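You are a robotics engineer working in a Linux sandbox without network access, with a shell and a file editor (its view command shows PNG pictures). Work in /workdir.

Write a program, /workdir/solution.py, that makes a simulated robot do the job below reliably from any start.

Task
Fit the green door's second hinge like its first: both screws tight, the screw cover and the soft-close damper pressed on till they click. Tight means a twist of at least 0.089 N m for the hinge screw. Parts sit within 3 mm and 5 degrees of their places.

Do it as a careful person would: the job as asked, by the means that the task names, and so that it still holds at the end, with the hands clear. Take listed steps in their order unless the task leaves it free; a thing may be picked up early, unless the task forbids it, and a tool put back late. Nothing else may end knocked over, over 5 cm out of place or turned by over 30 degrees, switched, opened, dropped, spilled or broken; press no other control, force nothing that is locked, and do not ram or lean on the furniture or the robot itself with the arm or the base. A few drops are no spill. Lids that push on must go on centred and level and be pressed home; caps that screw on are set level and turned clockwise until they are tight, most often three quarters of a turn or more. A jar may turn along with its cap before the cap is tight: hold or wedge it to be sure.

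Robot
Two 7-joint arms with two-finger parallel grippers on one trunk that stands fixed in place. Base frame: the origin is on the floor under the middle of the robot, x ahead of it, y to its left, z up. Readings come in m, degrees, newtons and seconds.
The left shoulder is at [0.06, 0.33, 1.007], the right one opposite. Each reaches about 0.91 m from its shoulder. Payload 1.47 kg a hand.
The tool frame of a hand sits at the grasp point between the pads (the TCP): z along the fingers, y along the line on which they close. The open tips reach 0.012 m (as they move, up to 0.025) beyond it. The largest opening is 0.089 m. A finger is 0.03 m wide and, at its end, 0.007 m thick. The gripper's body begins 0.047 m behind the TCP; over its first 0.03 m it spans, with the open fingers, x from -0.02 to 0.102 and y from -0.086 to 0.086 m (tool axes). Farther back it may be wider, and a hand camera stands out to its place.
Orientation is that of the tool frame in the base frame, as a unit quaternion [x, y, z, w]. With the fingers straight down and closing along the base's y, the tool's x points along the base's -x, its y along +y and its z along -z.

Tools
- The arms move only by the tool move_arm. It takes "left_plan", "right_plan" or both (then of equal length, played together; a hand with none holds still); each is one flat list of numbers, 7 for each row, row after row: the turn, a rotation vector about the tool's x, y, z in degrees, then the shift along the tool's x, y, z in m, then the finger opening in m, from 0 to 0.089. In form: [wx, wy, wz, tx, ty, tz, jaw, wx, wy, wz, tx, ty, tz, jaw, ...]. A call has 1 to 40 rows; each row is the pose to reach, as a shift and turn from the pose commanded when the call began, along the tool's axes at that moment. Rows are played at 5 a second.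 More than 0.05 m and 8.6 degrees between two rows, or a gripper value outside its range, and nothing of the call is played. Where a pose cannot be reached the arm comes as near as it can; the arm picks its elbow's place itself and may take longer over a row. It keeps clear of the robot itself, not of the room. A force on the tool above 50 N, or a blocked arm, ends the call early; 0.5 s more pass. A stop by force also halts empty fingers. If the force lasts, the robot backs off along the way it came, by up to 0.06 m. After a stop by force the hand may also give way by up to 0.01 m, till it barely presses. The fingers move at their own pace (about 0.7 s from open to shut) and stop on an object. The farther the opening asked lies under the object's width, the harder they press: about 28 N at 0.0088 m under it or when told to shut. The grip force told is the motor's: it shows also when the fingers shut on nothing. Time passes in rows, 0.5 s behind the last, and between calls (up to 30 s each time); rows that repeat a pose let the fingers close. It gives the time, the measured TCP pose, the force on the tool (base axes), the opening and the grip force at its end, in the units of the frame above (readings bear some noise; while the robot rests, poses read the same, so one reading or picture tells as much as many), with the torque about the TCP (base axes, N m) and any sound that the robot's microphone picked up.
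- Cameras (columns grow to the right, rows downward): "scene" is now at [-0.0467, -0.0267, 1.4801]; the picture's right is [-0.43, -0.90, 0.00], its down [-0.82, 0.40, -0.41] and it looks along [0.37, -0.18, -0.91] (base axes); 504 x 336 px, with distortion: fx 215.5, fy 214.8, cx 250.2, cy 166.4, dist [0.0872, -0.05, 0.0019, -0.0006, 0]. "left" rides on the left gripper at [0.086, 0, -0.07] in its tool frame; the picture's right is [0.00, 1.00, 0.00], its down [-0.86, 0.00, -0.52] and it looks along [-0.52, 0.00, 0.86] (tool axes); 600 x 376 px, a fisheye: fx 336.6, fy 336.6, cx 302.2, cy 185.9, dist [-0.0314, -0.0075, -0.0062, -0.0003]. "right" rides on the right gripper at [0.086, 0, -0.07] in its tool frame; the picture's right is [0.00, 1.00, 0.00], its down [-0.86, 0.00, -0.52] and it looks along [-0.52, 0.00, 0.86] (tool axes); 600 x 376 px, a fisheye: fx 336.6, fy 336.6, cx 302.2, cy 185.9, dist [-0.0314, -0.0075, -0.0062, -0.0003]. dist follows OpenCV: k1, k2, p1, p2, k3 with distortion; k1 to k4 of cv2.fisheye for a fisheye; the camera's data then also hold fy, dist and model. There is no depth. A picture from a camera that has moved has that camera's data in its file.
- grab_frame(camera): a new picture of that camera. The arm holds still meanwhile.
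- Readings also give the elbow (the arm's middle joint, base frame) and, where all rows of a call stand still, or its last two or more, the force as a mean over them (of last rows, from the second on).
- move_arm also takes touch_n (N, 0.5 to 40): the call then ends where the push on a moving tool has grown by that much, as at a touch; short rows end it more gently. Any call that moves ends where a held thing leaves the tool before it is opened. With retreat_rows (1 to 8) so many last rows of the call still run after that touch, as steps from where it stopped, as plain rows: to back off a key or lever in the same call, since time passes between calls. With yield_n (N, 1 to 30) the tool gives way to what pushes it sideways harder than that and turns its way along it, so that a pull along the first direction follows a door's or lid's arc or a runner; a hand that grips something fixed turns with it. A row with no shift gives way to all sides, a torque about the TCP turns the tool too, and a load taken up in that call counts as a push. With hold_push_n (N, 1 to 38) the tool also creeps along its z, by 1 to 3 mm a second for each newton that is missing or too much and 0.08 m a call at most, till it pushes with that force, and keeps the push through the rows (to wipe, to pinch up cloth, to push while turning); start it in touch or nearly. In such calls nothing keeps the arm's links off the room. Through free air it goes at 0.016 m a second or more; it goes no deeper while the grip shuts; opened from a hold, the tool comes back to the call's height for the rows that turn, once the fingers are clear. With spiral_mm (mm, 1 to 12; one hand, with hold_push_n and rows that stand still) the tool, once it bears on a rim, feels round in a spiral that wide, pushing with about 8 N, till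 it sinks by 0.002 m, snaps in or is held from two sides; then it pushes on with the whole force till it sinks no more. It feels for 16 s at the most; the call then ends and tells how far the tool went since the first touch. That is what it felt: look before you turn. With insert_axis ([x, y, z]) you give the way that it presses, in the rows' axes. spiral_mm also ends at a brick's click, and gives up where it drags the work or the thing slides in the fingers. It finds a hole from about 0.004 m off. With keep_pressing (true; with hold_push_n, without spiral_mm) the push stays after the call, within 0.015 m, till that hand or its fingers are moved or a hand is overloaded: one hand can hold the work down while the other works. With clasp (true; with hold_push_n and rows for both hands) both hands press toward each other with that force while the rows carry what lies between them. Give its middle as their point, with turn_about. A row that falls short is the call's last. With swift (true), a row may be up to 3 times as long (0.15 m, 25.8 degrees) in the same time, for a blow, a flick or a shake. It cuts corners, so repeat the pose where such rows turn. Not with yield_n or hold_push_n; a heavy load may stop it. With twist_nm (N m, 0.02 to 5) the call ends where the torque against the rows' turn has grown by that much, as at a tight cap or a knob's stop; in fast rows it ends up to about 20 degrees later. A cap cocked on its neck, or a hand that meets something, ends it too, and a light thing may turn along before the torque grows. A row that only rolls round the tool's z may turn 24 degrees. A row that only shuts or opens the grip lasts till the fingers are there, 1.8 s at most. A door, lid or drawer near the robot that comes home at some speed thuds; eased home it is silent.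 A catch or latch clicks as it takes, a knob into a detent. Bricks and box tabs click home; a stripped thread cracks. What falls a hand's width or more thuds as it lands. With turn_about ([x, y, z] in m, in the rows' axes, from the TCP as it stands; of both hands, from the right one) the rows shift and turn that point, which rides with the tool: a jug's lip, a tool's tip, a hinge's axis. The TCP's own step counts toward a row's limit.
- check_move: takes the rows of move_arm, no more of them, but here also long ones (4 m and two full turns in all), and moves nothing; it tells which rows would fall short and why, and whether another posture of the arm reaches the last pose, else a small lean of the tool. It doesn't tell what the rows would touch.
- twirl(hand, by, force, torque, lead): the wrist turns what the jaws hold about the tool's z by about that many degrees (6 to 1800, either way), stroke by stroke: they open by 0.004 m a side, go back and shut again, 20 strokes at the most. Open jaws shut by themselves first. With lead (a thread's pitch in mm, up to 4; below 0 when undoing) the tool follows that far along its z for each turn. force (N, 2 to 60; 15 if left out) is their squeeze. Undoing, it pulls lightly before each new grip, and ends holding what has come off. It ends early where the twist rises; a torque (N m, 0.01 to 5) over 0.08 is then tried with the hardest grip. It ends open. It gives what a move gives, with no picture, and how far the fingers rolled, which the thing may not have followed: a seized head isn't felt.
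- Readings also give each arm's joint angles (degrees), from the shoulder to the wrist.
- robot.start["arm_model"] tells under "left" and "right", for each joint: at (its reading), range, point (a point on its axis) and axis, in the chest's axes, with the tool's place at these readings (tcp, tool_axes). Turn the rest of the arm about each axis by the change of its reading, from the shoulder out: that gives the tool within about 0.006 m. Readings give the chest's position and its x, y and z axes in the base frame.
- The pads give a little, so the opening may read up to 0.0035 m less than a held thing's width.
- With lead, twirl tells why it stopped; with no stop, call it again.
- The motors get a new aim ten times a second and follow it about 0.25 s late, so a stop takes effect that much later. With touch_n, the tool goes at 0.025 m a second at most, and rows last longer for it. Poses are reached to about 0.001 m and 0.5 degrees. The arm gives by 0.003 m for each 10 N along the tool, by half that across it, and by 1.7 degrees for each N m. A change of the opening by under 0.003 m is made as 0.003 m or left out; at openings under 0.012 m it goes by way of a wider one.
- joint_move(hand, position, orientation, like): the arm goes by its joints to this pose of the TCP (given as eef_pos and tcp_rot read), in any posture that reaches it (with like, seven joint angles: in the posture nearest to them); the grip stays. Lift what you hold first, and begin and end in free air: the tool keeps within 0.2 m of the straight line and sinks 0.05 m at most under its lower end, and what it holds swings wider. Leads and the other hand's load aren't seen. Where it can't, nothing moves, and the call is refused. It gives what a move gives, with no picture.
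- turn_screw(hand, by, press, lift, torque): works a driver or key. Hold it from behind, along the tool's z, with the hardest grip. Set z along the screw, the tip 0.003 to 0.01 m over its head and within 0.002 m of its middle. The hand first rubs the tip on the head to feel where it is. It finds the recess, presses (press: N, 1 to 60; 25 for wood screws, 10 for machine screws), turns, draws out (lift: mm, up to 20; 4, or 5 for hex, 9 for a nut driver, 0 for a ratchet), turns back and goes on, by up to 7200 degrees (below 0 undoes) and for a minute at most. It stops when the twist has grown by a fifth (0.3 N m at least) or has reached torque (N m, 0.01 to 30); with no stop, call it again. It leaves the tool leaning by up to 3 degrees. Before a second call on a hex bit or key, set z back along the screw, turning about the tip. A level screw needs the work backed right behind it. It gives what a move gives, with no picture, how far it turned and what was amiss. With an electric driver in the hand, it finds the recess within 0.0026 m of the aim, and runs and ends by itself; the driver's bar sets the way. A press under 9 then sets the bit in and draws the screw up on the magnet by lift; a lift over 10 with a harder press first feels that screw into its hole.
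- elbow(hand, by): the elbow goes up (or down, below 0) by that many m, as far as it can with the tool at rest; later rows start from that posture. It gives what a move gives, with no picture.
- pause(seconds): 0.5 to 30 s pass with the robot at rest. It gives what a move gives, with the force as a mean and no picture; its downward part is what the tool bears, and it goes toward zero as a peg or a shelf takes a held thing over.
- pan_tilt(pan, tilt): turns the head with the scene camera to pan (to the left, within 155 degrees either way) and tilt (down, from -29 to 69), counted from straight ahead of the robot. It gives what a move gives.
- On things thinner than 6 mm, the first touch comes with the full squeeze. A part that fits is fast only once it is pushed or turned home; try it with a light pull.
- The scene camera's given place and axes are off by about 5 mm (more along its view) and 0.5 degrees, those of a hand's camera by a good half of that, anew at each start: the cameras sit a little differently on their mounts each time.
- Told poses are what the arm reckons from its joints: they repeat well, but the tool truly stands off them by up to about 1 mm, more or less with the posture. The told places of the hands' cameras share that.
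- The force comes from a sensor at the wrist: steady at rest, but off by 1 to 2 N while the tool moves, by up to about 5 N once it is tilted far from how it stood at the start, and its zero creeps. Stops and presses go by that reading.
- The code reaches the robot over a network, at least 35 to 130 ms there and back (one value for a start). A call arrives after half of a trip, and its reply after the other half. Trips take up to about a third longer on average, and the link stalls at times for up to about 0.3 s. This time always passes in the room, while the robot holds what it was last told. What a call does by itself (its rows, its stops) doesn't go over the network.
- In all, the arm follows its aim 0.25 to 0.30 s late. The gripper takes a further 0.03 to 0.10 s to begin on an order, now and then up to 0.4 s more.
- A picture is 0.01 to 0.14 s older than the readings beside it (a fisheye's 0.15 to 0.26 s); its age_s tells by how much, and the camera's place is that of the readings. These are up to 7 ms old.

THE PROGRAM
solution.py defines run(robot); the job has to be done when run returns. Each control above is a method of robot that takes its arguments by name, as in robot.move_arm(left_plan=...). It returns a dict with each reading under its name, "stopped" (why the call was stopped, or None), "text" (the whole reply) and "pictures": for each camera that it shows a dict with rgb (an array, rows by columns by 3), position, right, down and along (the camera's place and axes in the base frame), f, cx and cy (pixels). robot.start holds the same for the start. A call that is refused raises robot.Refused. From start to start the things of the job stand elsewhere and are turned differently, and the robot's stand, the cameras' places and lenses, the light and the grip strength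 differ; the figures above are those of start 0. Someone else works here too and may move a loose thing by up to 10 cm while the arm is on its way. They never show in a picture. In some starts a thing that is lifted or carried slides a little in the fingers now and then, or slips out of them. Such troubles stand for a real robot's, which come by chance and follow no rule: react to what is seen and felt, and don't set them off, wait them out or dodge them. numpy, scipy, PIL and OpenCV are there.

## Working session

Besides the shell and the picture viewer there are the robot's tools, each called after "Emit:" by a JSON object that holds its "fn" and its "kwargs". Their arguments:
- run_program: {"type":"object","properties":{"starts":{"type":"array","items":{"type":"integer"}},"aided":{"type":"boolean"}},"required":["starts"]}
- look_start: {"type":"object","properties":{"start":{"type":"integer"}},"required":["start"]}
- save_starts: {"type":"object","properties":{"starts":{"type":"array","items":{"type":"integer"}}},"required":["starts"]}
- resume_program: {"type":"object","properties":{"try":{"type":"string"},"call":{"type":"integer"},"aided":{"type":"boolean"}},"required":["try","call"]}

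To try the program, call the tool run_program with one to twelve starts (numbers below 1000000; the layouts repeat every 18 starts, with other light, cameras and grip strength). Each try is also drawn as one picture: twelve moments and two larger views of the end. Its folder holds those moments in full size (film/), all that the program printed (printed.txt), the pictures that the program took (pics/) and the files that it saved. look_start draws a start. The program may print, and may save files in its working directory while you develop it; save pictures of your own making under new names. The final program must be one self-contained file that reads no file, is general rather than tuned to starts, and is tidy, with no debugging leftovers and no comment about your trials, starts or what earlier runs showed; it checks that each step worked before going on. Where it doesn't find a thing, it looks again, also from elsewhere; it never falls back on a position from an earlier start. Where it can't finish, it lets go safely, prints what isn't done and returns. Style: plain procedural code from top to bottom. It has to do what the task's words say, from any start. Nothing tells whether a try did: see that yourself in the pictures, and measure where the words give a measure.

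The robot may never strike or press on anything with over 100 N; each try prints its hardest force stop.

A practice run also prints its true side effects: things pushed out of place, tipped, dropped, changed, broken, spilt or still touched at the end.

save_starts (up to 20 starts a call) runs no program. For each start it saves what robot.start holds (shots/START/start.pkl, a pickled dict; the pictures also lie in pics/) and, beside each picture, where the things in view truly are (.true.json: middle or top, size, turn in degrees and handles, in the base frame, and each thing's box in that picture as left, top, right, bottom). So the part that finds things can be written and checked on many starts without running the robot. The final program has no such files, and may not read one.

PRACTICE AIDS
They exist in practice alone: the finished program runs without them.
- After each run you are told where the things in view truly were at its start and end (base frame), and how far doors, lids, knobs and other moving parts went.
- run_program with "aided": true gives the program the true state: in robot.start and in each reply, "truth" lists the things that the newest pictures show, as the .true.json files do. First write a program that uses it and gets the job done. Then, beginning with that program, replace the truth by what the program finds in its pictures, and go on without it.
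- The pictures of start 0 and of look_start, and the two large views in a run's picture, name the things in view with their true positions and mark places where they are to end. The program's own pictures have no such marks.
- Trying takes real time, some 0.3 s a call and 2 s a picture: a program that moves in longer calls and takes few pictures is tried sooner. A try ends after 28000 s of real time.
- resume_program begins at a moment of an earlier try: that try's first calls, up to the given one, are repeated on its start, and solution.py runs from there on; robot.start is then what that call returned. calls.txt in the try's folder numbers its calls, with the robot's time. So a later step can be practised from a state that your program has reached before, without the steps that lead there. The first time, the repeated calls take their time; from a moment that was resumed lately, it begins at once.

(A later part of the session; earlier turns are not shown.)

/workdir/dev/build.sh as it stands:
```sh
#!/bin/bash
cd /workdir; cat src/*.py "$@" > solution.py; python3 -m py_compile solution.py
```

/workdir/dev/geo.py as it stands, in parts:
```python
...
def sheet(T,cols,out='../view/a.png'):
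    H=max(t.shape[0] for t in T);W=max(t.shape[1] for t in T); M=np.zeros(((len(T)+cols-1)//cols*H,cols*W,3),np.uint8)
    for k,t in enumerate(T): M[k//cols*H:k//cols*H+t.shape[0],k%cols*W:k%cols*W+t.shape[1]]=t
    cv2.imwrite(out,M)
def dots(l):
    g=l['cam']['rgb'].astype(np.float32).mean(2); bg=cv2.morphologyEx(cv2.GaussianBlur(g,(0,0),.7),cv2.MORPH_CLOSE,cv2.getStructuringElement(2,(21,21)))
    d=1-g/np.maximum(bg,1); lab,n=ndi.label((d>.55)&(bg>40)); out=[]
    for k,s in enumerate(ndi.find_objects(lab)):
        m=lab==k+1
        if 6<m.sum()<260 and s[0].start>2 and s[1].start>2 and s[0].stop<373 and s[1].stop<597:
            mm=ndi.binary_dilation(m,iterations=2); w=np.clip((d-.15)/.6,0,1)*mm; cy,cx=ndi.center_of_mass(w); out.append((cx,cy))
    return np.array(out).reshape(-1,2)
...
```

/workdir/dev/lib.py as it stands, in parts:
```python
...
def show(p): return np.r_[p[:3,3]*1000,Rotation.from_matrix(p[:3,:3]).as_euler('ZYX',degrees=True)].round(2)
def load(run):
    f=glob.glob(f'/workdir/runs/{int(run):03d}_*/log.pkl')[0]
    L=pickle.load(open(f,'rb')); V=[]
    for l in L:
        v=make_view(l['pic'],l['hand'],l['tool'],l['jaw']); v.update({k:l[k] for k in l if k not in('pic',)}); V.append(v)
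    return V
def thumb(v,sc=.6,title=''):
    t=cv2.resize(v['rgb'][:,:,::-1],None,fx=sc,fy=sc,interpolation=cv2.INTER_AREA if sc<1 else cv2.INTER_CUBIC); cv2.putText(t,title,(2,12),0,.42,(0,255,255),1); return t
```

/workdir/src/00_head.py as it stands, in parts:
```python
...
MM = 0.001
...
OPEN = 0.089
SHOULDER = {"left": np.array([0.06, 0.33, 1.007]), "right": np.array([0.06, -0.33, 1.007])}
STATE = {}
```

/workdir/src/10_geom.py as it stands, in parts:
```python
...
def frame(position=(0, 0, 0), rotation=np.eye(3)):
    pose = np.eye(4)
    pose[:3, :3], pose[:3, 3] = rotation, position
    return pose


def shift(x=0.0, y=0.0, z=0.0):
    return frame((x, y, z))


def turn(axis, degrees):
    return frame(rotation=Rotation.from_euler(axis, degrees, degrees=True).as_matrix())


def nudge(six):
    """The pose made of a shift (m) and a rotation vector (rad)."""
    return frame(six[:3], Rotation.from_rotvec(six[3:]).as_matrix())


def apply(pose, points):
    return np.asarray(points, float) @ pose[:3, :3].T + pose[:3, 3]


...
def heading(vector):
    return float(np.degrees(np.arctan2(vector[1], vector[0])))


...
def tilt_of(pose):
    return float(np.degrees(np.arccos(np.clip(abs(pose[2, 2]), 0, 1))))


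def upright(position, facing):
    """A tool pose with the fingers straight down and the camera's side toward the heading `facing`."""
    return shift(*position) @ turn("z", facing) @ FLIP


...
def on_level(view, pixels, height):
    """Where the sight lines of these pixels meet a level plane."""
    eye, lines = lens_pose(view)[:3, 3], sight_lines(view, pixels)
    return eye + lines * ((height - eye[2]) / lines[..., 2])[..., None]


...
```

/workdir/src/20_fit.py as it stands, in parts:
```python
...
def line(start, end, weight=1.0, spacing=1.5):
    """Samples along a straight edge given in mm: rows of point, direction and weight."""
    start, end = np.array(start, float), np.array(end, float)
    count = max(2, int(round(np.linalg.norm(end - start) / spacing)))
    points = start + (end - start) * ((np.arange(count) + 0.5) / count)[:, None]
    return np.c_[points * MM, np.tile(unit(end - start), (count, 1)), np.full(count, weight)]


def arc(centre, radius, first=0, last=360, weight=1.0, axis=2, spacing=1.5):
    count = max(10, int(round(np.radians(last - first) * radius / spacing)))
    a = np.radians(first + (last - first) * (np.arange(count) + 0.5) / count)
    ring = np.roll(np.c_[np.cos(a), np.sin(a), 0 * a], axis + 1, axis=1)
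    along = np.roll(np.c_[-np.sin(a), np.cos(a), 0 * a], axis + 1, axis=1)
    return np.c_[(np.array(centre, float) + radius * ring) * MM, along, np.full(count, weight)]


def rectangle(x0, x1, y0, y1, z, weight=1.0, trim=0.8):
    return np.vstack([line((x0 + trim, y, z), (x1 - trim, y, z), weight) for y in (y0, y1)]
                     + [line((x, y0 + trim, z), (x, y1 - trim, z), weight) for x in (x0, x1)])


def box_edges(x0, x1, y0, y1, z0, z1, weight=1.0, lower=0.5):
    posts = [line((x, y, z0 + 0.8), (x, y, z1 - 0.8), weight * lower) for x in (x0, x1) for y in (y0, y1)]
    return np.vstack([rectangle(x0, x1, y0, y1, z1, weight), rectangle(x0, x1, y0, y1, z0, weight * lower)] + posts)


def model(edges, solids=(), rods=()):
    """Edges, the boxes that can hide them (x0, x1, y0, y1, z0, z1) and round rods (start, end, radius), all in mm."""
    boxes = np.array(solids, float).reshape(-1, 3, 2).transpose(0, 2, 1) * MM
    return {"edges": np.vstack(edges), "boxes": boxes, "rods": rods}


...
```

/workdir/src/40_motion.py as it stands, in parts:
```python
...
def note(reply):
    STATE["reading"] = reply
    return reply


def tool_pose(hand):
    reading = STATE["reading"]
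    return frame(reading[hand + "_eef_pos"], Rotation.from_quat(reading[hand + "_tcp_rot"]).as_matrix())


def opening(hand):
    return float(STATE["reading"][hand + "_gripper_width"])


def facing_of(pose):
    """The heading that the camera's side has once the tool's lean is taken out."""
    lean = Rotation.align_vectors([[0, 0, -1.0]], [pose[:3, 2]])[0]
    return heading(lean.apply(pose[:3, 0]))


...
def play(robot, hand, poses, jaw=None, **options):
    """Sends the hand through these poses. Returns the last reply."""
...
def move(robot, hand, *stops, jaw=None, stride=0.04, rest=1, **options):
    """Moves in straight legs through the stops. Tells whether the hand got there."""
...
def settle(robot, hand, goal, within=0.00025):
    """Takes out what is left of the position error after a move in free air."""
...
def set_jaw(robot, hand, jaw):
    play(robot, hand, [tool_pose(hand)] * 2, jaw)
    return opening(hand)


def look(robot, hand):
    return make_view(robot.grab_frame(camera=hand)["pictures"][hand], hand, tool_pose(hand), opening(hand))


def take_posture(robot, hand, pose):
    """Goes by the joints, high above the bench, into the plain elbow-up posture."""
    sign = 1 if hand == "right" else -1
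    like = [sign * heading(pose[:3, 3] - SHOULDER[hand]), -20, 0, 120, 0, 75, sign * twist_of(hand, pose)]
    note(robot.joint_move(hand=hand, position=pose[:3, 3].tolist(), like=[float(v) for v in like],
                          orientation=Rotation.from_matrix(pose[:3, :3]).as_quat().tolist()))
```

```bash
cd /workdir && python3 - <<'E'
s=open('dev/lib.py').read()
s=s.replace("""def load(run):
    f=glob.glob(f'/workdir/runs/{int(run):03d}_*/log.pkl')[0]""","""def survey(s): return load(6 if s<9 else 7,s)
def load(run,start='*'):
    f=glob.glob(f'/workdir/runs/{int(run):03d}_start{start}/log.pkl')[0]""")
open('dev/lib.py','w').write(s)
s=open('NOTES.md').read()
s=s.replace("load(run) in dev/lib.py): runs 006..023 = starts 0..17","survey(start) in dev/lib.py): runs 006 (starts 0-8), 007 (9-17)")
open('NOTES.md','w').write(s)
E
cd dev && cat geo.py | head -60; cat > t.py <<'E'
from lib import *
V=survey(0)
sheet([thumb(v,.8,str(i)) for i,v in enumerate(V)],3)
print(V[0]['truth'])
E
python3 t.py
```

```text
import numpy as np, cv2, pickle
from scipy.spatial.transform import Rotation as Rot
from scipy.optimize import least_squares
from scipy import ndimage as ndi
np.set_printoptions(precision=4,suppress=True,linewidth=200)
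MOUNT_R=Rot.from_euler('y',-31.15,degrees=True).as_matrix()@np.array([[0,-1,0],[1,0,0],[0,0,1.]])
MOUNT_P=np.array([.086,0,-.07])
def campose(l,x=np.zeros(6),mode='cam'):
    c=l['cam']
    if mode=='cam': C=np.array(c['position']); R=np.array([c['right'],c['down'],c['along']]).T; R=Rot.from_matrix(R).as_matrix()
    else: C=l['p']+l['R']@MOUNT_P; R=l['R']@MOUNT_R
    return C+R@MOUNT_R.T@x[:3], R@Rot.from_rotvec(x[3:6]).as_matrix()
def proj(l,P,x=np.zeros(6),mode='cam'):
    C,R=campose(l,x,mode); c=l['cam']; q=(np.asarray(P)-C)@R
    r=np.hypot(q[...,0],q[...,1])+1e-12; t=np.arctan2(r,q[...,2]); k=c['dist']; t2=t*t
    td=t*(1+t2*(k[0]+t2*(k[1]+t2*(k[2]+t2*k[3]))))
    fs=1+(x[6] if len(x)>6 else 0)
    return np.stack([c['cx']+fs*c['f']*td*q[...,0]/r,c['cy']+fs*c['fy']*td*q[...,1]/r],-1)
def ray(l,uv,x=np.zeros(6),mode='cam'):
    C,R=campose(l,x,mode); c=l['cam']; uv=np.asarray(uv,float)
    a=(uv[...,0]-c['cx'])/c['f']; b=(uv[...,1]-c['cy'])/c['fy']; td=np.hypot(a,b)+1e-12; t=td.copy(); k=c['dist']
    for _ in range(12):
        t2=t*t; t=td/(1+t2*(k[0]+t2*(k[1]+t2*(k[2]+t2*k[3]))))
    return C,np.stack([np.sin(t)*a/td,np.sin(t)*b/td,np.cos(t)],-1)@R.T
def onz(l,uv,z,x=np.zeros(6),mode='cam'):
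    C,d=ray(l,uv,x,mode); return C+d*((z-C[2])/d[...,2])[...,None]
def ortho(l,O,ex,ey,n,m,res,x=np.zeros(6),mode='cam'):
    i,j=np.meshgrid((np.arange(n)-(n-1)/2)*res,(np.arange(m)-(m-1)/2)*res)
    P=np.asarray(O)+i[...,None]*np.asarray(ex)+j[...,None]*np.asarray(ey)
    uv=proj(l,P,x,mode).astype(np.float32)
    return cv2.remap(l['cam']['rgb'],uv[...,0],uv[...,1],cv2.INTER_CUBIC)
def grid_ortho(l,O,ex,ey,w,h,res,x,tick=0.005,title=''):
    n,m=int(w/res),int(h/res); im=ortho(l,O,ex,ey,n,m,res,x,'tool')[:,:,::-1].copy()
    im=(255*(im/255.)**0.7).astype(np.uint8); ov=im.copy()
    for k in range(-30,31):
        u=int(round((n-1)/2+k*tick/res)); v=int(round((m-1)/2+k*tick/res)); col=(0,0,255) if k==0 else ((255,255,0) if k%2==0 else (255,160,0))
        cv2.line(ov,(u,0),(u,m),col,1); cv2.line(ov,(0,v),(n,v),col,1)
    im=cv2.addWeighted(im,.8,ov,.2,0)
    for k in range(-30,31,2):
        u=int(round((n-1)/2+k*tick/res)); v=int(round((m-1)/2+k*tick/res))
        cv2.putText(im,str(int(k*tick*1000)),(u-8,m-3),0,.33,(0,255,255),1); cv2.putText(im,str(int(k*tick*1000)),(1,v+3),0,.33,(0,255,255),1)
    cv2.putText(im,title,(25,12),0,.45,(0,255,255),1); return im
def sheet(T,cols,out='../view/a.png'):
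    H=max(t.shape[0] for t in T);W=max(t.shape[1] for t in T); M=np.zeros(((len(T)+cols-1)//cols*H,cols*W,3),np.uint8)
    for k,t in enumerate(T): M[k//cols*H:k//cols*H+t.shape[0],k%cols*W:k%cols*W+t.shape[1]]=t
    cv2.imwrite(out,M)
def dots(l):
    g=l['cam']['rgb'].astype(np.float32).mean(2); bg=cv2.morphologyEx(cv2.GaussianBlur(g,(0,0),.7),cv2.MORPH_CLOSE,cv2.getStructuringElement(2,(21,21)))
    d=1-g/np.maximum(bg,1); lab,n=ndi.label((d>.55)&(bg>40)); out=[]
    for k,s in enumerate(ndi.find_objects(lab)):
        m=lab==k+1
        if 6<m.sum()<260 and s[0].start>2 and s[1].start>2 and s[0].stop<373 and s[1].stop<597:
            mm=ndi.binary_dilation(m,iterations=2); w=np.clip((d-.15)/.6,0,1)*mm; cy,cx=ndi.center_of_mass(w); out.append((cx,cy))
    return np.array(out).reshape(-1,2)
def calib(L,idx,P0):
    D={i:dots(L[i]) for i in idx}; x=np.zeros(6);P=np.array(P0,float)
    for tol in(16,8,3,2):
        obs=[]
        for i in idx:
            if not len(D[i]): continue
[{'name': 'loose cup hinge', 'centre': [0.297, -0.238, 0.752], 'size': [0.062, 0.092, 0.032], 'yaw': -15.0, 'tilt': 19, 'foot_top_z': [0.722, 0.782]}, {'name': 'hinge screw', 'centre': [0.351, -0.068, 0.743], 'size': [0.009, 0.009, 0.016], 'yaw': -113.0, 'tilt': 78, 'foot_top_z': [0.736, 0.751]}, {'name': 'hinge screw', 'centre': [0.357, -0.134, 0.743], 'size': [0.009, 0.009, 0.016], 'yaw': -34.0, 'tilt': 78, 'foot_top_z': [0.736, 0.751]}, {'name': 'hinge screw cover', 'centre': [0.274, -0.059, 0.745], 'size': [0.062, 0.017, 0.01], 'yaw': 12.0, 'tilt': 0, 'foot_top_z': [0.74, 0.75]}, {'name': 'soft-close damper', 'centre': [0.282, 0.062, 0.751], 'size': [0.022, 0.045, 0.022], 'yaw': 137.0, 'tilt': 0, 'foot_top_z': [0.74, 0.762]}, {'name': 'electric cross screwdriver', 'centre': [0.469, -0.235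, 0.899], 'size': [0.042, 0.042, 0.134], 'yaw': -91.0, 'tilt': 0, 'foot_top_z': [0.832, 0.966]}, {'name': 'way bar (green end pushed in: it drives in; red: o', 'centre': [0.464, -0.235, 0.848], 'moves': 'slides', 'axis': [-1.0, 0.01, -0.01], 'now': 0.005, 'shut_open': [-0.005, 0.005]}, {'name': 'electric cross screwdriver shaft', 'centre': [0.47, -0.235, 0.795], 'moves': 'turns', 'axis': [-0.01, 0.0, 1.0], 'pivot': [0.47, -0.235, 0.746], 'now': 0.0, 'shut_open': [0.0, 360.0]}, {'name': 'tool block', 'centre': [0.47, -0.235, 0.775], 'size': [0.105, 0.07, 0.07], 'yaw': -91.0, 'tilt': 0, 'foot_top_z': [0.74, 0.81]}, {'name': 'handover box right front ear', 'centre': [0.277, 0.508, 0.741], 'handles': [[0.281, 0.491, 0.741]], 'moves': 'turns', 'axis': [-1.0, 0.0, 0.0], 'pivot': [0.275, 0.53, 0.741], 'now': -0.0, 'shut_open': [90.0, 0.0]}, {'name': 'handover box front wall', 'centre': [0.276, 0.61, 0.741], 'moves': 'turns', 'axis': [0.0, 1.0, 0.0], 'pivot': [0.306, 0.61, 0.741], 'now': 0.0, 'shut_open': [90.0, 0.0]}, {'name': 'handover box right outer wall', 'centre': [0.357, 0.497, 0.741], 'moves': 'turns', 'axis': [-1.0, 0.0, 0.0], 'pivot': [0.357, 0.527, 0.741], 'now': -0.0, 'shut_open': [90.0, 0.0]}, {'name': 'handover box right wall top', 'centre': [0.357, 0.464, 0.741], 'moves': 'turns', 'axis': [-1.0, 0.0, 0.0], 'pivot': [0.357, 0.468, 0.741], 'now': -0.0, 'shut_open': [90.0, 0.0]}, {'name': 'handover box right inner wall', 'centre': [0.357, 0.432, 0.741], 'handles': [[0.357, 0.411, 0.741]], 'moves': 'turns', 'axis': [-1.0, 0.0, 0.0], 'pivot': [0.357, 0.461, 0.741], 'now': -0.0, 'shut_open': [90.0, 0.0]}, {'name': 'handover box', 'centre': [0.357, 0.61, 0.741], 'size': [0.166, 0.103, 0.003], 'yaw': -90.0, 'tilt': 0, 'foot_top_z': [0.74, 0.743]}, {'name': 'handover label',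 'centre': [0.433, 0.335, 0.8], 'size': [0.05, 0.076, 0.0], 'yaw': -90.0, 'tilt': 0, 'foot_top_z': [0.8, 0.801]}]
```

View /workdir/view/a.png

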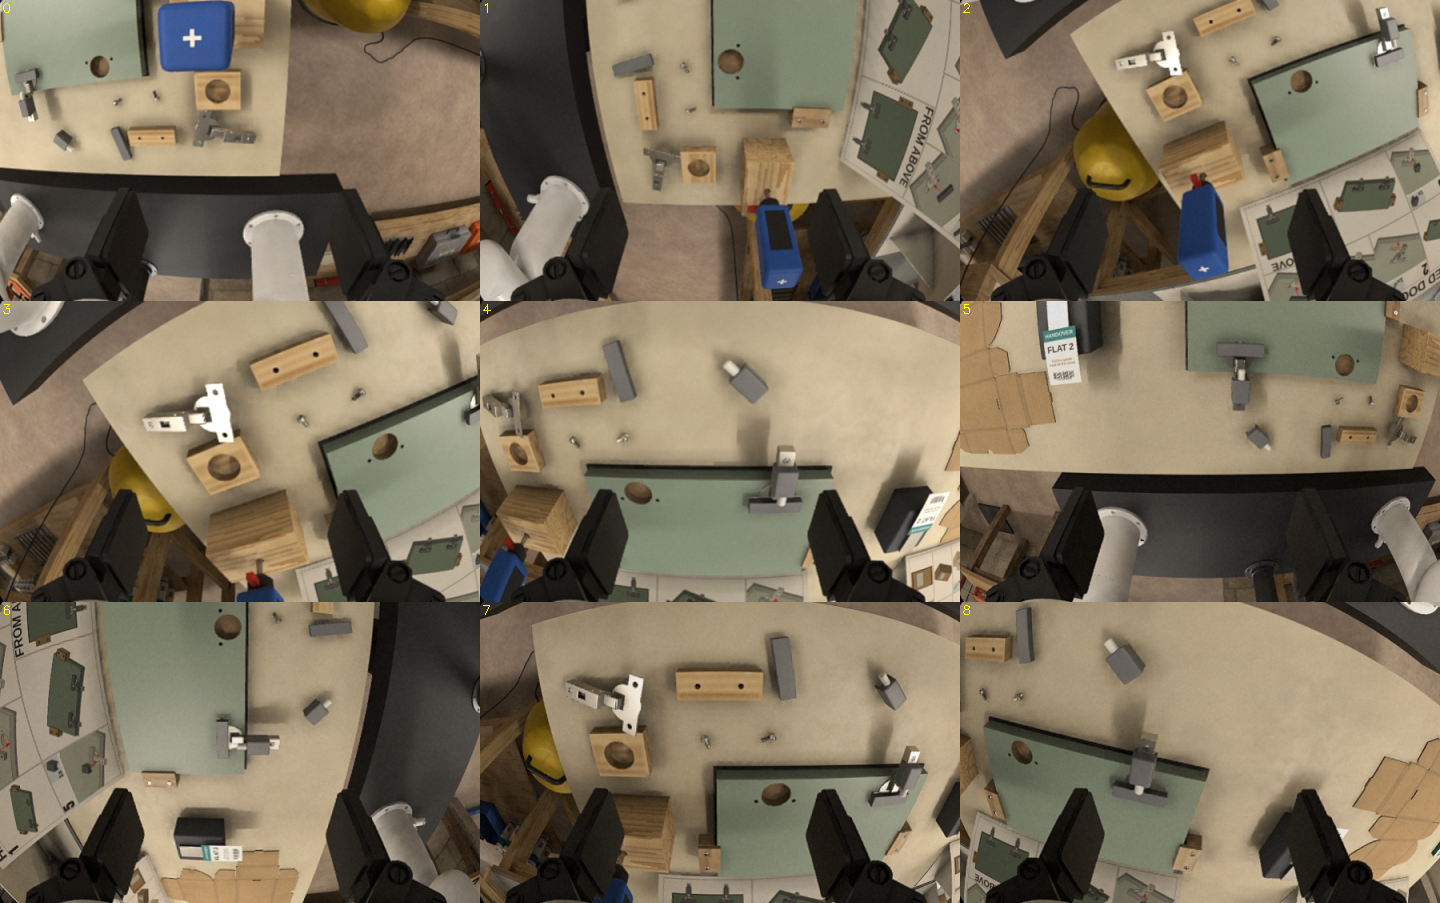

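```bash
cd /workdir && cat > src/25_models.py <<'E'

# ---------------------------------------------------------------- the parts (mm)

SMALL_STEPS = [nudge(1e-5 * np.eye(6)[k]) for k in range(6)]
NOMINAL_MOUNT = shift(0.086, 0.0, -0.07) @ turn("y", -31.15) @ turn("z", 90)

# Hinge: origin in the middle of the cup, level with the flange's underside; x toward the screws, the arm at -x.
HINGE = model(
    [box_edges(-71.4, -20.3, -8, 8, 8.6, 20.95), rectangle(-49.6, -37.55, -3.5, 3.5, 20.95), arc((-61.56, 0, 20.95), 3, weight=0.3),
     arc((0, 0, 2), 18.9, 90, 270), line((-4.5, -4.2, 10.85), (-4.5, 4.2, 10.85), 0.5), line((-0.4, -8.4, 2), (-0.4, 8.4, 2), 0.5)]
    + [edge for s in (1, -1) for edge in (
        line((17.9, s * 5, 2), (17.9, s * 30, 2)), line((2.2, s * 31, 2), (17.1, s * 31, 2)), line((1.4, s * 19.5, 2), (1.4, s * 30.2, 2)),
        arc((9.5, s * 22.5, 2), 2.9), line((-19.8, s * 5.2, 10.85), (-5.5, s * 5.2, 10.85), 0.5), line((-14, s * 8.4, 2), (-0.9, s * 8.4, 2), 0.5))],
    [(-71.4, -20.3, -8, 8, 8.6, 20.95), (-26, -4.5, -5.2, 5.2, 3.5, 10.85), (1.4, 17.9, -31, 31, 0, 2)])

# Damper: origin under the middle of its body, level with the skirts' lower ends; x along the plunger.
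DAMPER = model(
    [box_edges(-15.16, 15.16, -10.58, 10.58, 9.9, 21.33), arc((28.14, 0, 15.6), 4.5, axis=0, weight=0.5)]
    + [line((-13.5, s * 10.63, 0), (13.5, s * 10.63, 0), 0.5) for s in (1, -1)]
    + [line((a * 14.26, s * w, 0.8), (a * 14.26, s * w, 8.4), 0.5) for s in (1, -1) for a in (1, -1) for w in (10.63, 8.45)],
    [(-15.16, 15.16, -10.58, 10.58, 9.9, 21.33), (-14.26, 14.26, 8.45, 10.63, 0, 11), (-14.26, 14.26, -10.63, -8.45, 0, 11),
     (14, 28.14, -3.4, 3.4, 12.2, 19)], [((16.2, 0, 15.6), (27.1, 0, 15.6), 4.5)])

# Cover: origin in the middle of its underside, long side along y.
COVER = model([box_edges(-8.1, 8.1, -30.7, 30.7, 0, 9.9)], [(-8.1, 8.1, -30.7, 30.7, 0, 9.9)])

# Screw: origin under the head, x toward the point.
SCREW = model(
    [arc((0, 0, 0), 4.5, axis=0, weight=0.7, spacing=1), arc((-4, 0, 0), 3.6, axis=0, weight=0.5, spacing=1),
     arc((12, 0, 0), 2.07, axis=0, weight=0.5, spacing=1)],
    [(-4, 0, -3.4, 3.4, -3.4, 3.4), (0, 12, -1.7, 1.7, -1.7, 1.7)], [((0.5, 0, 0), (11.7, 0, 0), 2.3), ((-3, 0, 0), (0, 0, 0), 4.5)])

E
cat > dev/log.py <<'E'

# ---- dev logging
import pickle, time
LOG=[]
np.set_printoptions(precision=4,suppress=True,linewidth=200)
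def show(p): return np.r_[p[:3,3]*1000,Rotation.from_matrix(p[:3,:3]).as_euler('ZYX',degrees=True)].round(2)
class Logged:
    def __init__(s,robot,verbose=1): s.r=robot; s.start=robot.start; s.Refused=robot.Refused; s.n=0; s.verbose=verbose; s.truth=robot.start.get('truth'); s.tag=''
    def __getattr__(s,name):
        f=getattr(s.r,name)
        def g(**k):
            s.n+=1; r=f(**k)
            if r.get('truth'): s.truth=r['truth']
            if name=='grab_frame':
                h=k['camera']
                LOG.append(dict(pic=r['pictures'][h],hand=h,tool=tool_pose(h) if h!='scene' else None,jaw=opening(h) if h!='scene' else 0,truth=r.get('truth'),call=s.n,tag=s.tag,
                   tools={x:tool_pose(x) for x in SHOULDER},jaws={x:opening(x) for x in SHOULDER},mount=STATE['mount'].get(h)))
                if s.verbose: print('#%d pic %d %s %s'%(s.n,len(LOG)-1,h,s.tag))
            elif s.verbose:
                hs=[h for h in SHOULDER if h+'_plan' in k or k.get('hand')==h] or ['right']
                o={a:b for a,b in k.items() if not a.endswith('_plan') and a not in('orientation','like','position')}
                if name=='check_move': print('#%d check'%s.n,r['text']); return r
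                for h in hs:
                    p=frame(r[h+'_eef_pos'],Rotation.from_quat(r[h+'_tcp_rot']).as_matrix())
                    print('#%d t%.0f %s %s %s p%s f%.0f tilt%.1f F%s T%s jaw%.1f g%.0f %s'%(s.n,r['t'],name,h[0],o or '',(p[:3,3]*1000).round(1),facing_of(p),tilt_of(p),np.round(r[h+'_force'],1),np.round(r[h+'_wrist_torque'],2),r[h+'_gripper_width']*1000,r[h+'_grip_force'],r['stopped'] or ''))
                extra={a:b for a,b in r.items() if not a.startswith(('left_','right_','chest','head')) and a not in('t','text','pictures','truth','stopped')}
                if extra: print('    ',extra)
                if name in('turn_screw','twirl') or s.verbose>1: print('    ',[l for l in r['text'].split('\n') if not l.startswith(('left_','right_','chest','head','t:'))])
            return r
        return g
def dump(): pickle.dump(LOG,open('log.pkl','wb'))
def T(robot,name):
    return [t for t in robot.truth if t['name']==name]
def begin(robot,verbose=1):
    robot=Logged(robot,verbose); note(robot.start); STATE.update(jaw={h:(OPEN if opening(h)>.085 else 0.0 if robot.start[h+'_grip_force']>5 else opening(h)) for h in SHOULDER},mount={'left':NOMINAL_MOUNT,'right':NOMINAL_MOUNT}); return robot
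PARKS={'left':upright((.25,.52,1.1),45),'right':upright((.25,-.52,1.1),-45)}
def park_both(robot):
    for h in('left','right'):
        p=tool_pose(h); p[2,3]=1.11; move(robot,h,p); take_posture(robot,h,PARKS[h])
def true_hinge(t): return shift(*t['centre'])@turn('z',t['yaw'])@turn('x',t['tilt'])@shift(0,.0267,-.0045)@turn('z',90)
E
cat > dev/ex3.py <<'E'
def run(robot):
    robot=begin(robot,2)
    try: go(robot)
    finally: dump()
def go(robot):
    park_both(robot); h='right'
    move(robot,h,upright((.30,-.26,1.04),60),upright((.30,-.22,.88),75)); v=look(robot,h)
    H=true_hinge(T(robot,'loose cup hinge')[0]); print(show(H))
    c=apply(H,[-.035,0,.015]); f=heading(H[:3,0])
    G=upright((c[0],c[1],.74+.006+.0253),f)
    move(robot,h,shift(0,0,.05)@G,jaw=.04); look(robot,h)
    move(robot,h,G,touch_n=4); settle(robot,h,G); look(robot,h)
    set_jaw(robot,h,0); held=inv(tool_pose(h))@H
    move(robot,h,shift(0,0,.08)@G); look(robot,h)
    S=shift(.4147,-.055,.762)
    move(robot,h,shift(0,0,.08)@S@inv(held)); look(robot,h)
    move(robot,h,shift(0,0,.02)@S@inv(held)); settle(robot,h,shift(0,0,.02)@S@inv(held)); look(robot,h)
E
dev/build.sh dev/log.py dev/ex3.py
```

```text
(no output)
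```

Emit:
{"fn": "run_program", "kwargs": {"starts": [0], "aided": true}}

```text
start 0: the program ran to its end; ended at 35 s after 25 calls; force stops 0; side effects: dh hinge is still touched; picture: runs/008_start0/film.png
truly, at the start (base frame, m): loose cup hinge middle [0.297, -0.238, 0.752], turned -15.0 degrees; hinge screw middle [0.351, -0.068, 0.743], turned -113.0 degrees; hinge screw middle [0.357, -0.134, 0.743], turned -34.0 degrees; hinge screw cover middle [0.274, -0.059, 0.745], turned 12.0 degrees; soft-close damper middle [0.282, 0.062, 0.751], turned 137.0 degrees; electric cross screwdriver middle [0.469, -0.235, 0.899], turned -91.0 degrees; way bar (green end pushed in: it drives in; red: o middle [0.464, -0.235, 0.848], slid to 0.005 (shut -0.005, open 0.005); electric cross screwdriver shaft middle [0.47, -0.235, 0.795], turned to 0.0 degrees (shut 0.0, open 360.0); tool block middle [0.47, -0.235, 0.775], turned -91.0 degrees; hinge leaflet middle [0.709, -0.015, 0.873], turned -90.0 degrees; handover label middle [0.433, 0.335, 0.8], turned -90.0 degrees; label feeder middle [0.473, 0.335, 0.77], turned -90.0 degrees
truly, at the end (base frame, m): loose cup hinge middle [0.388, -0.055, 0.787], turned -90.0 degrees; hinge screw middle [0.351, -0.068, 0.743], turned -113.0 degrees; hinge screw middle [0.357, -0.134, 0.743], turned -34.0 degrees; hinge screw cover middle [0.274, -0.059, 0.745], turned 12.0 degrees; soft-close damper middle [0.282, 0.062, 0.751], turned 137.0 degrees; electric cross screwdriver shaft middle [0.47, -0.235, 0.795], turned to 0.0 degrees (shut 0.0, open 360.0); way bar (green end pushed in: it drives in; red: o middle [0.464, -0.235, 0.848], slid to 0.005 (shut -0.005, open 0.005); tool block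 middle [0.47, -0.235, 0.775], turned -91.0 degrees; electric cross screwdriver middle [0.469, -0.235, 0.899], turned -91.0 degrees; hinge leaflet middle [0.709, -0.015, 0.873], turned -90.0 degrees; handover box right front ear middle [0.277, 0.508, 0.741], turned to -0.0 degrees (shut 90.0, open 0.0); handover box front wall middle [0.276, 0.61, 0.741], turned to 0.0 degrees (shut 90.0, open 0.0); handover box right outer wall middle [0.357, 0.497, 0.741], turned to -0.0 degrees (shut 90.0, open 0.0); handover box right wall top middle [0.357, 0.464, 0.741], turned to -0.0 degrees (shut 90.0, open 0.0); handover box right inner wall middle [0.357, 0.432, 0.741], turned to -0.0 degrees (shut 90.0, open 0.0); handover box middle [0.357, 0.61, 0.741], turned -90.0 degrees
truly, parts that move: way bar (green end pushed in: it drives in; red: o slides from -5 (shut) to 5 (open) mm: 5 at the start, 5 to 5 on the way, 5 at the end; electric cross screwdriver shaft turns from 0 (shut) to 360 (open) degrees: 0 at the start, 0 to 0 on the way, 0 at the end; handover box right front ear turns from 90 (shut) to 0 (open) degrees: -0 at the start, -0 to -0 on the way, -0 at the end; handover box front wall turns from 90 (shut) to 0 (open) degrees: 0 at the start, 0 to 0 on the way, 0 at the end; handover box right outer wall turns from 90 (shut) to 0 (open) degrees: -0 at the start, -0 to -0 on the way, -0 at the end; handover box right wall top turns from 90 (shut) to 0 (open) degrees: -0 at the start, -0 to -0 on the way, -0 at the end; handover box right inner wall turns from 90 (shut) to 0 (open) degrees: -0 at the start, -0 to -0 on the way, -0 at the end; handover box right back ear turns from 90 (shut) to 0 (open) degrees: 0 at the start, 0 to 0 on the way, 0 at the end
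   {"right joints allow a turn about the tool's z of": [130.0, -160.0]}
     ["right joints allow a turn about the tool's z of: [130.0, -160.0]"]
#13 t23 move_arm r  p[ 294.2 -248.6  771.2] f75 tilt0.1 F[-0.2  0.1 -0.3] T[-0.01 -0.03 -0.01] jaw40.3 g0 
     {"right joints allow a turn about the tool's z of": [130.0, -160.0]}
     ["right joints allow a turn about the tool's z of: [130.0, -160.0]"]
#14 pic 2 right 
#15 t24 move_arm r  p[ 294.2 -248.6  771.2] f75 tilt0.1 F[-0.1  0.  -0.4] T[ 0.01 -0.05 -0.01] jaw16.0 g27 
     {"right joints allow a turn about the tool's z of": [130.0, -160.0]}
     ["right joints allow a turn about the tool's z of: [130.0, -160.0]"]
#16 t26 move_arm r  p[ 294.3 -249.2  851.1] f75 tilt0.1 F[-0.2  0.1 -1.1] T[-0.03 -0.04 -0.01] jaw16.0 g28 
     {"right joints allow a turn about the tool's z of": [280.0, -170.0]}
     ["right joints allow a turn about the tool's z of: [280.0, -170.0]"]
#17 pic 3 right 
#18 t29 move_arm r  p[383.5 -54.9 867.8] f0 tilt19.3 F[-0.1  0.  -0.7] T[-0.02 -0.02 -0.01] jaw16.0 g28 
     {"right joints allow a turn about the tool's z of": [140.0, -260.0]}
     ["right joints allow a turn about the tool's z of: [140.0, -260.0]"]
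#19 pic 4 right 
#20 t30 move_arm r  p[383.7 -55.3 808.3] f0 tilt19.0 F[ 0.2  0.1 -0.9] T[-0.02  0.05 -0.01] jaw16.0 g28 
     {"right joints allow a turn about the tool's z of": [140.0, -250.0]}
     ["right joints allow a turn about the tool's z of: [140.0, -250.0]"]
#21 t32 move_arm r  p[384.3 -54.3 808.1] f0 tilt18.8 F[ 0.  -0.4 -0.8] T[ 0.05  0.02 -0.01] jaw16.0 g28 
     {"right joints allow a turn about the tool's z of": [140.0, -250.0]}
     ["right joints allow a turn about the tool's z of: [140.0, -250.0]"]
#22 t33 move_arm r  p[384.2 -55.4 808.9] f0 tilt19.5 F[ 0.   0.  -0.9] T[ 0.01  0.01 -0.01] jaw16.0 g28 
     {"right joints allow a turn about the tool's z of": [140.0, -250.0]}
     ["right joints allow a turn about the tool's z of: [140.0, -250.0]"]
#23 t34 move_arm r  p[383.9 -55.2 807.7] f0 tilt19.1 F[-0.2 -0.1 -0.9] T[ 0.03 -0.02 -0.01] jaw16.0 g28 
     {"right joints allow a turn about the tool's z of": [140.0, -250.0]}
     ["right joints allow a turn about the tool's z of: [140.0, -250.0]"]
#24 t35 move_arm r  p[383.8 -55.7 808.6] f-0 tilt18.9 F[-0.3 -0.1 -0.8] T[ 0.02 -0.03 -0.01] jaw16.0 g28 
     {"right joints allow a turn about the tool's z of": [140.0, -250.0]}
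     ["right joints allow a turn about the tool's z of: [140.0, -250.0]"]
#25 pic 5 right
```

```bash
cd /workdir/dev && cat > v.py <<'E'
from lib import *
V=load(sys.argv[1],sys.argv[2]); idx=[int(i) for i in sys.argv[4].split(',')] if len(sys.argv)>4 else range(len(V)); sc=float(sys.argv[3]) if len(sys.argv)>3 else .8
sheet([thumb(V[i],sc,'%d %s %s'%(i,V[i]['hand'],V[i].get('tag',''))) for i in idx],max(1,int(1500/(600*sc))))
E
python3 v.py 8 0; cat ../runs/008_start0/calls.txt | cut -c1-200 | head -30
```

```text
1 1.2 s move_arm
2 4.9 s joint_move
3 6.1 s move_arm
4 10.0 s joint_move
5 14.6 s move_arm
6 14.7 s grab_frame
7 16.0 s move_arm
8 16.1 s grab_frame
9 18.9 s move_arm
10 20.0 s move_arm
11 21.0 s move_arm
12 22.0 s move_arm
13 23.0 s move_arm
14 23.1 s grab_frame
15 24.4 s move_arm
16 25.8 s move_arm
17 25.9 s grab_frame
18 29.2 s move_arm
19 29.3 s grab_frame
20 30.5 s move_arm
21 31.6 s move_arm
22 32.6 s move_arm
23 33.6 s move_arm
24 34.7 s move_arm
25 34.8 s grab_frame
```

View /workdir/view/a.png

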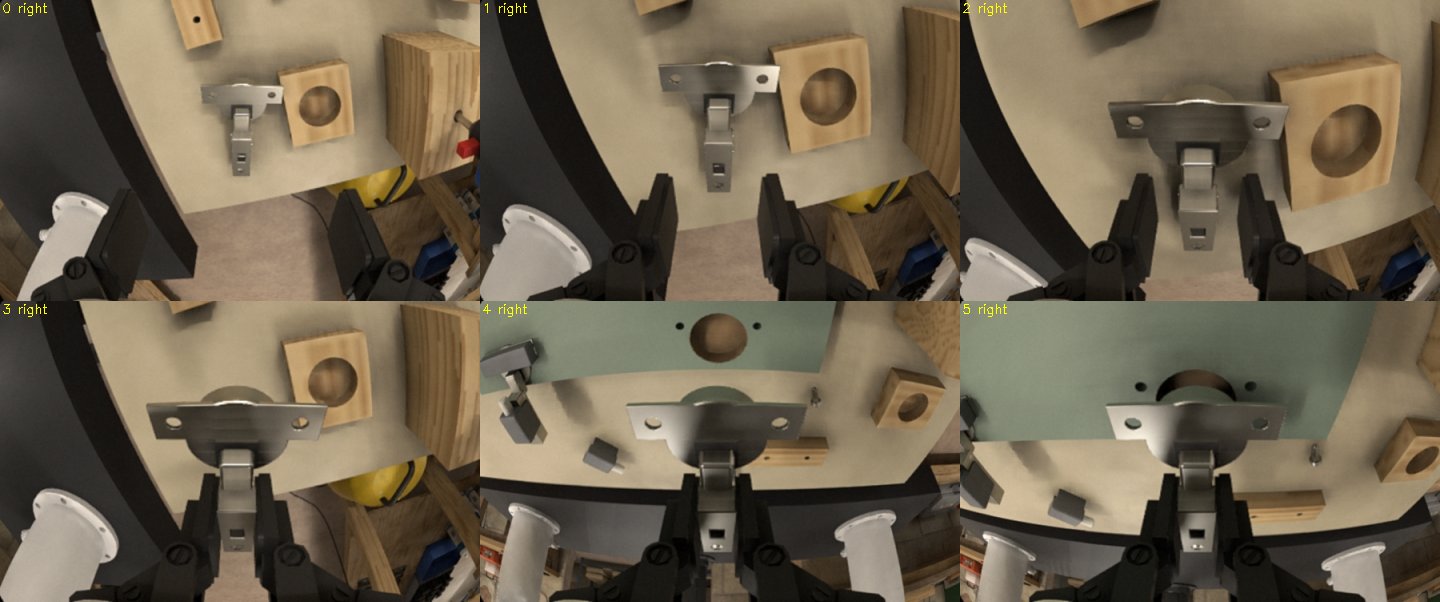

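```bash
cd /workdir && sed -i "s/'truth','stopped')}/'truth','stopped') and 'joints allow' not in a}/; s/'head','t:'))\]/'head','t:','right j','left j'))]/" dev/log.py && cat > dev/ex4.py <<'E'
def run(robot):
    robot=begin(robot,1)
    try: go(robot)
    finally: dump()
def go(robot):
    h='right'
    def rel(x,y,z,n=2): note(robot.move_arm(right_plan=[0,0,0,x*MM,y*MM,z*MM,0]*n))
    P0=tool_pose(h); tot=np.zeros(3)
    look(robot,h)
    for d,n in [((0,0,0),2),((0,0,0),6),((0,.1,0),2),((0,.1,0),2),((0,.1,0),2),((0,.3,0),2),((0,.3,0),2),((0,.3,0),5),((0,-.5,0),2),((0,-.5,0),2),((0,-1,0),2),((0,1,0),2),((.5,0,0),2),((.5,0,0),2),((-1,0,0),2),((0,0,-5),2),((0,0,5),2),((0,0,-5),6),((0,0,5),6)]:
        rel(*d,n); tot+=d; print('   cmd',tot.round(2),'got',show(inv(P0)@tool_pose(h))); look(robot,h)
E
dev/build.sh dev/log.py dev/ex4.py
```

```text
(no output)
```

Emit:
{"fn": "resume_program", "kwargs": {"try": "008_start0", "call": 25}}

```text
start 0: the program ran to its end; ended at 60 s after 39 calls; force stops 0; side effects: dh hinge is still touched; picture: runs/009_start0/film.png
truly, at the start (base frame, m): loose cup hinge middle [0.297, -0.238, 0.752], turned -15.0 degrees; hinge screw middle [0.351, -0.068, 0.743], turned -113.0 degrees; hinge screw middle [0.357, -0.134, 0.743], turned -34.0 degrees; hinge screw cover middle [0.274, -0.059, 0.745], turned 12.0 degrees; soft-close damper middle [0.282, 0.062, 0.751], turned 137.0 degrees; electric cross screwdriver middle [0.469, -0.235, 0.899], turned -91.0 degrees; way bar (green end pushed in: it drives in; red: o middle [0.464, -0.235, 0.848], slid to 0.005 (shut -0.005, open 0.005); electric cross screwdriver shaft middle [0.47, -0.235, 0.795], turned to 0.0 degrees (shut 0.0, open 360.0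); tool block middle [0.47, -0.235, 0.775], turned -91.0 degrees; hinge leaflet middle [0.709, -0.015, 0.873], turned -90.0 degrees; handover label middle [0.433, 0.335, 0.8], turned -90.0 degrees; label feeder middle [0.473, 0.335, 0.77], turned -90.0 degrees
truly, at the end (base frame, m): loose cup hinge middle [0.388, -0.055, 0.787], turned -90.0 degrees; hinge screw middle [0.351, -0.068, 0.743], turned -113.0 degrees; hinge screw middle [0.357, -0.134, 0.743], turned -34.0 degrees; hinge screw cover middle [0.274, -0.059, 0.745], turned 12.0 degrees; soft-close damper middle [0.282, 0.062, 0.751], turned 137.0 degrees; electric cross screwdriver shaft middle [0.47, -0.235, 0.795], turned to 0.0 degrees (shut 0.0, open 360.0); way bar (green end pushed in: it drives in; red: o middle [0.464, -0.235, 0.848], slid to 0.005 (shut -0.005, open 0.005); tool block middle [0.47, -0.235, 0.775], turned -91.0 degrees; electric cross screwdriver middle [0.469, -0.235, 0.899], turned -91.0 degrees; hinge leaflet middle [0.709, -0.015, 0.873], turned -90.0 degrees; handover box right front ear middle [0.277, 0.508, 0.741], turned to -0.0 degrees (shut 90.0, open 0.0); handover box front wall middle [0.276, 0.61, 0.741], turned to 0.0 degrees (shut 90.0, open 0.0); handover box right outer wall middle [0.357, 0.497, 0.741], turned to -0.0 degrees (shut 90.0, open 0.0); handover box right wall top middle [0.357, 0.464, 0.741], turned to -0.0 degrees (shut 90.0, open 0.0); handover box right inner wall middle [0.357, 0.432, 0.741], turned to -0.0 degrees (shut 90.0, open 0.0); handover box middle [0.357, 0.61, 0.741], turned -90.0 degrees
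truly, parts that move: way bar (green end pushed in: it drives in; red: o slides from -5 (shut) to 5 (open) mm: 5 at the start, 5 to 5 on the way, 5 at the end; electric cross screwdriver shaft turns from 0 (shut) to 360 (open) degrees: 0 at the start, 0 to 0 on the way, 0 at the end; handover box right front ear turns from 90 (shut) to 0 (open) degrees: -0 at the start, -0 to -0 on the way, -0 at the end; handover box front wall turns from 90 (shut) to 0 (open) degrees: 0 at the start, 0 to 0 on the way, 0 at the end; handover box right outer wall turns from 90 (shut) to 0 (open) degrees: -0 at the start, -0 to -0 on the way, -0 at the end; handover box right wall top turns from 90 (shut) to 0 (open) degrees: -0 at the start, -0 to -0 on the way, -0 at the end; handover box right inner wall turns from 90 (shut) to 0 (open) degrees: -0 at the start, -0 to -0 on the way, -0 at the end; handover box right back ear turns from 90 (shut) to 0 (open) degrees: 0 at the start, 0 to 0 on the way, 0 at the end
0 g28 
   cmd [0.  0.6 0. ] got [-0.  0. -0. -0.  0.  0.]
#13 pic 6 right 
#14 t44 move_arm r  p[383.8 -55.6 808.5] f-0 tilt18.9 F[-0.2 -0.1 -0.7] T[ 0.01 -0.02 -0.01] jaw16.0 g28 
   cmd [0.  0.9 0. ] got [-0.  0. -0. -0.  0.  0.]
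#15 pic 7 right 
#16 t46 move_arm r  p[383.4 -56.5 808.3] f-0 tilt18.9 F[-0.3  0.  -0.9] T[ 0.01 -0.01  0.  ] jaw16.0 g28 
   cmd [0.  1.2 0. ] got [-0.31  0.9   0.31 -0.    0.    0.  ]
#17 pic 8 right 
#18 t47 move_arm r  p[383.7 -55.6 808.4] f-0 tilt18.9 F[-0.1  0.1 -0.9] T[-0.01  0.    0.  ] jaw16.0 g28 
   cmd [0.  0.7 0. ] got [-0.06  0.    0.13 -0.    0.    0.  ]
#19 pic 9 right 
#20 t48 move_arm r  p[383.7 -55.6 808.4] f-0 tilt18.9 F[-0.2  0.  -0.9] T[ 0.   -0.01  0.  ] jaw16.0 g28 
   cmd [0.  0.2 0. ] got [-0.06  0.    0.13 -0.    0.    0.  ]
#21 pic 10 right 
#22 t49 move_arm r  p[383.1 -54.1 809. ] f-0 tilt18.9 F[-0.2 -0.1 -0.8] T[ 0.03 -0.01  0.  ] jaw16.0 g28 
   cmd [ 0.  -0.8  0. ] got [-0.83 -1.5  -0.24 -0.    0.    0.  ]
#23 pic 11 right 
#24 t50 move_arm r  p[383.5 -55.5 808.5] f-0 tilt18.9 F[-0.1 -0.3 -0.9] T[ 0.05  0.   -0.01] jaw16.0 g28 
   cmd [0.  0.2 0. ] got [-0.28 -0.1   0.1  -0.    0.    0.  ]
#25 pic 12 right 
#26 t51 move_arm r  p[383.6 -55.5 808.6] f-0 tilt18.9 F[-0.2 -0.3 -0.9] T[ 0.05 -0.01 -0.01] jaw16.0 g28 
   cmd [0.5 0.2 0. ] got [-0.22 -0.1  -0.03 -0.    0.    0.  ]
#27 pic 13 right 
#28 t52 move_arm r  p[384.9 -55.1 808.1] f-0 tilt18.9 F[-0.3  0.1 -0.9] T[-0.01 -0.02  0.01] jaw16.0 g28 
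   cmd [1.  0.2 0. ] got [ 1.17 -0.51  0.02 -0.    0.    0.  ]
#29 pic 14 right 
#30 t54 move_arm r  p[383.2 -55.4 808.7] f-0 tilt18.9 F[-0.1 -0.1 -0.8] T[ 0.01 -0.01 -0.01] jaw16.0 g28 
   cmd [0.  0.2 0. ] got [-0.63 -0.2   0.01 -0.    0.    0.  ]
#31 pic 15 right 
#32 t55 move_arm r  p[385.1 -54.8 813.5] f-0 tilt18.9 F[-0.2 -0.1 -0.9] T[ 0.02 -0.01 -0.01] jaw16.0 g28 
   cmd [ 0.   0.2 -5. ] got [-0.39 -0.82 -5.15 -0.    0.    0.  ]
#33 pic 16 right 
#34 t56 move_arm r  p[383.9 -55.4 808.5] f-0 tilt18.9 F[ 0.  -0.3 -0.3] T[ 0.05 -0.01 -0.01] jaw16.0 g28 
   cmd [0.  0.2 0. ] got [ 0.09 -0.2  -0.03 -0.    0.    0.  ]
#35 pic 17 right 
#36 t58 move_arm r  p[385.  -54.7 812.7] f-0 tilt18.9 F[ 0.  -0.2 -0.6] T[ 0.03  0.   -0.01] jaw16.0 g28 
   cmd [ 0.   0.2 -5. ] got [-0.23 -0.92 -4.36 -0.    0.    0.  ]
#37 pic 18 right 
#38 t60 move_arm r  p[383.7 -55.4 808.4] f-0 tilt18.9 F[-0.1 -0.2 -1. ] T[ 0.02 -0.01 -0.01] jaw16.0 g28 
   cmd [0.  0.2 0. ] got [-0.06 -0.2   0.13 -0.    0.    0.  ]
#39 pic 19 right
```

```bash
cd /workdir/dev && grep cmd ../runs/009_start0/printed.txt; cat > t.py <<'E'
from lib import *
V=load(9,0)
# door shift by ECC-like phase: pilot holes centroid on plane
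for v in V:
    D=geo.dots({'cam':{'rgb':v['rgb']}}); P=on_level(v,D,.762)
    out=[]
    for q in([.4242,-.0325],[.4242,-.0775]):
        i=np.argmin(np.linalg.norm(P[:,:2]-q,axis=1)); out+=list(P[i,:2]*1000)
    print(np.round(out,2), show(v['tool']))
E
python3 t.py
```

```text
   cmd [0. 0. 0.] got [-0.  0. -0. -0.  0.  0.]
   cmd [0. 0. 0.] got [-0.  0. -0. -0.  0.  0.]
   cmd [0.  0.1 0. ] got [-0.  0. -0. -0.  0.  0.]
   cmd [0.  0.2 0. ] got [-0.  0. -0. -0.  0.  0.]
   cmd [0.  0.3 0. ] got [-0.  0. -0. -0.  0.  0.]
   cmd [0.  0.6 0. ] got [-0.  0. -0. -0.  0.  0.]
   cmd [0.  0.9 0. ] got [-0.  0. -0. -0.  0.  0.]
   cmd [0.  1.2 0. ] got [-0.31  0.9   0.31 -0.    0.    0.  ]
   cmd [0.  0.7 0. ] got [-0.06  0.    0.13 -0.    0.    0.  ]
   cmd [0.  0.2 0. ] got [-0.06  0.    0.13 -0.    0.    0.  ]
   cmd [ 0.  -0.8  0. ] got [-0.83 -1.5  -0.24 -0.    0.    0.  ]
   cmd [0.  0.2 0. ] got [-0.28 -0.1   0.1  -0.    0.    0.  ]
   cmd [0.5 0.2 0. ] got [-0.22 -0.1  -0.03 -0.    0.    0.  ]
   cmd [1.  0.2 0. ] got [ 1.17 -0.51  0.02 -0.    0.    0.  ]
   cmd [0.  0.2 0. ] got [-0.63 -0.2   0.01 -0.    0.    0.  ]
   cmd [ 0.   0.2 -5. ] got [-0.39 -0.82 -5.15 -0.    0.    0.  ]
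   cmd [0.  0.2 0. ] got [ 0.09 -0.2  -0.03 -0.    0.    0.  ]
   cmd [ 0.   0.2 -5. ] got [-0.23 -0.92 -4.36 -0.    0.    0.  ]
   cmd [0.  0.2 0. ] got [-0.06 -0.2   0.13 -0.    0.    0.  ]
[425.57 -31.37 425.37 -74.4 ] [ 383.8   -55.6   808.5    -0.32   18.89 -179.82]
[425.48 -31.45 425.24 -74.42] [ 383.8   -55.6   808.5    -0.32   18.89 -179.82]
[425.48 -31.44 425.27 -74.41] [ 383.8   -55.6   808.5    -0.32   18.89 -179.82]
[425.48 -31.44 425.25 -74.44] [ 383.8   -55.6   808.5    -0.32   18.89 -179.82]
[425.47 -31.44 425.27 -74.48] [ 383.8   -55.6   808.5    -0.32   18.89 -179.82]
[425.48 -31.44 425.25 -74.39] [ 383.8   -55.6   808.5    -0.32   18.89 -179.82]
[425.48 -31.44 425.27 -74.43] [ 383.8   -55.6   808.5    -0.32   18.89 -179.82]
[425.47 -31.44 425.26 -74.41] [ 383.8   -55.6   808.5    -0.32   18.89 -179.82]
[425.52 -31.47 425.4  -74.6 ] [ 383.4   -56.5   808.3    -0.32   18.89 -179.82]
[425.22 -31.32 424.98 -74.47] [ 383.7   -55.6   808.4    -0.32   18.89 -179.82]
[425.28 -31.3  425.   -74.44] [ 383.7   -55.6   808.4    -0.32   18.89 -179.82]
[425.28 -31.17 425.13 -74.02] [ 383.1   -54.1   809.     -0.32   18.89 -179.82]
[425.34 -31.2  425.13 -74.26] [ 383.5   -55.5   808.5    -0.32   18.89 -179.82]
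[425.36 -31.26 425.13 -74.27] [ 383.6   -55.5   808.6    -0.32   18.89 -179.82]
[425.38 -31.32 425.12 -74.52] [ 384.9   -55.1   808.1    -0.32   18.89 -179.82]
[425.5  -31.21 425.32 -74.03] [ 383.2   -55.4   808.7    -0.32   18.89 -179.82]
[425.29 -31.21 425.12 -74.54] [ 385.1   -54.8   813.5    -0.32   18.89 -179.82]
[425.57 -31.46 425.35 -74.4 ] [ 383.9   -55.4   808.5    -0.32   18.89 -179.82]
[425.44 -31.09 425.24 -74.32] [ 385.    -54.7   812.7    -0.32   18.89 -179.82]
[425.57 -31.43 425.38 -74.31] [ 383.7   -55.4   808.4    -0.32   18.89 -179.82]
```

```bash
cd /workdir
cat > dev/ex4.py <<'E'
def run(robot):
    robot=begin(robot,1)
    try: go(robot)
    finally: dump()
def go(robot):
    h='right'
    P=tool_pose(h); P[:2,3]=.3839,-.055
    for k in range(6):
        Q=P.copy(); Q[2,3]=tool_pose(h)[2,3]-.004
        r=play(robot,h,[Q,Q],touch_n=4); look(robot,h)
        if r['stopped']: break
    r=play(robot,h,[tool_pose(h)]*8,hold_push_n=8,insert_axis=(tool_pose(h)[:3,:3].T@[0,0,-1]).tolist(),spiral_mm=3); print(r['text'][:300]); look(robot,h)
    set_jaw(robot,h,.04); look(robot,h)
    move(robot,h,shift(0,0,.04)@tool_pose(h)); look(robot,h); print(T(robot,'loose cup hinge'))
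    move(robot,h,upright((.42,-.055,.85),0)); look(robot,h)
E
dev/build.sh dev/log.py dev/ex4.py
```

```text
(no output)
```

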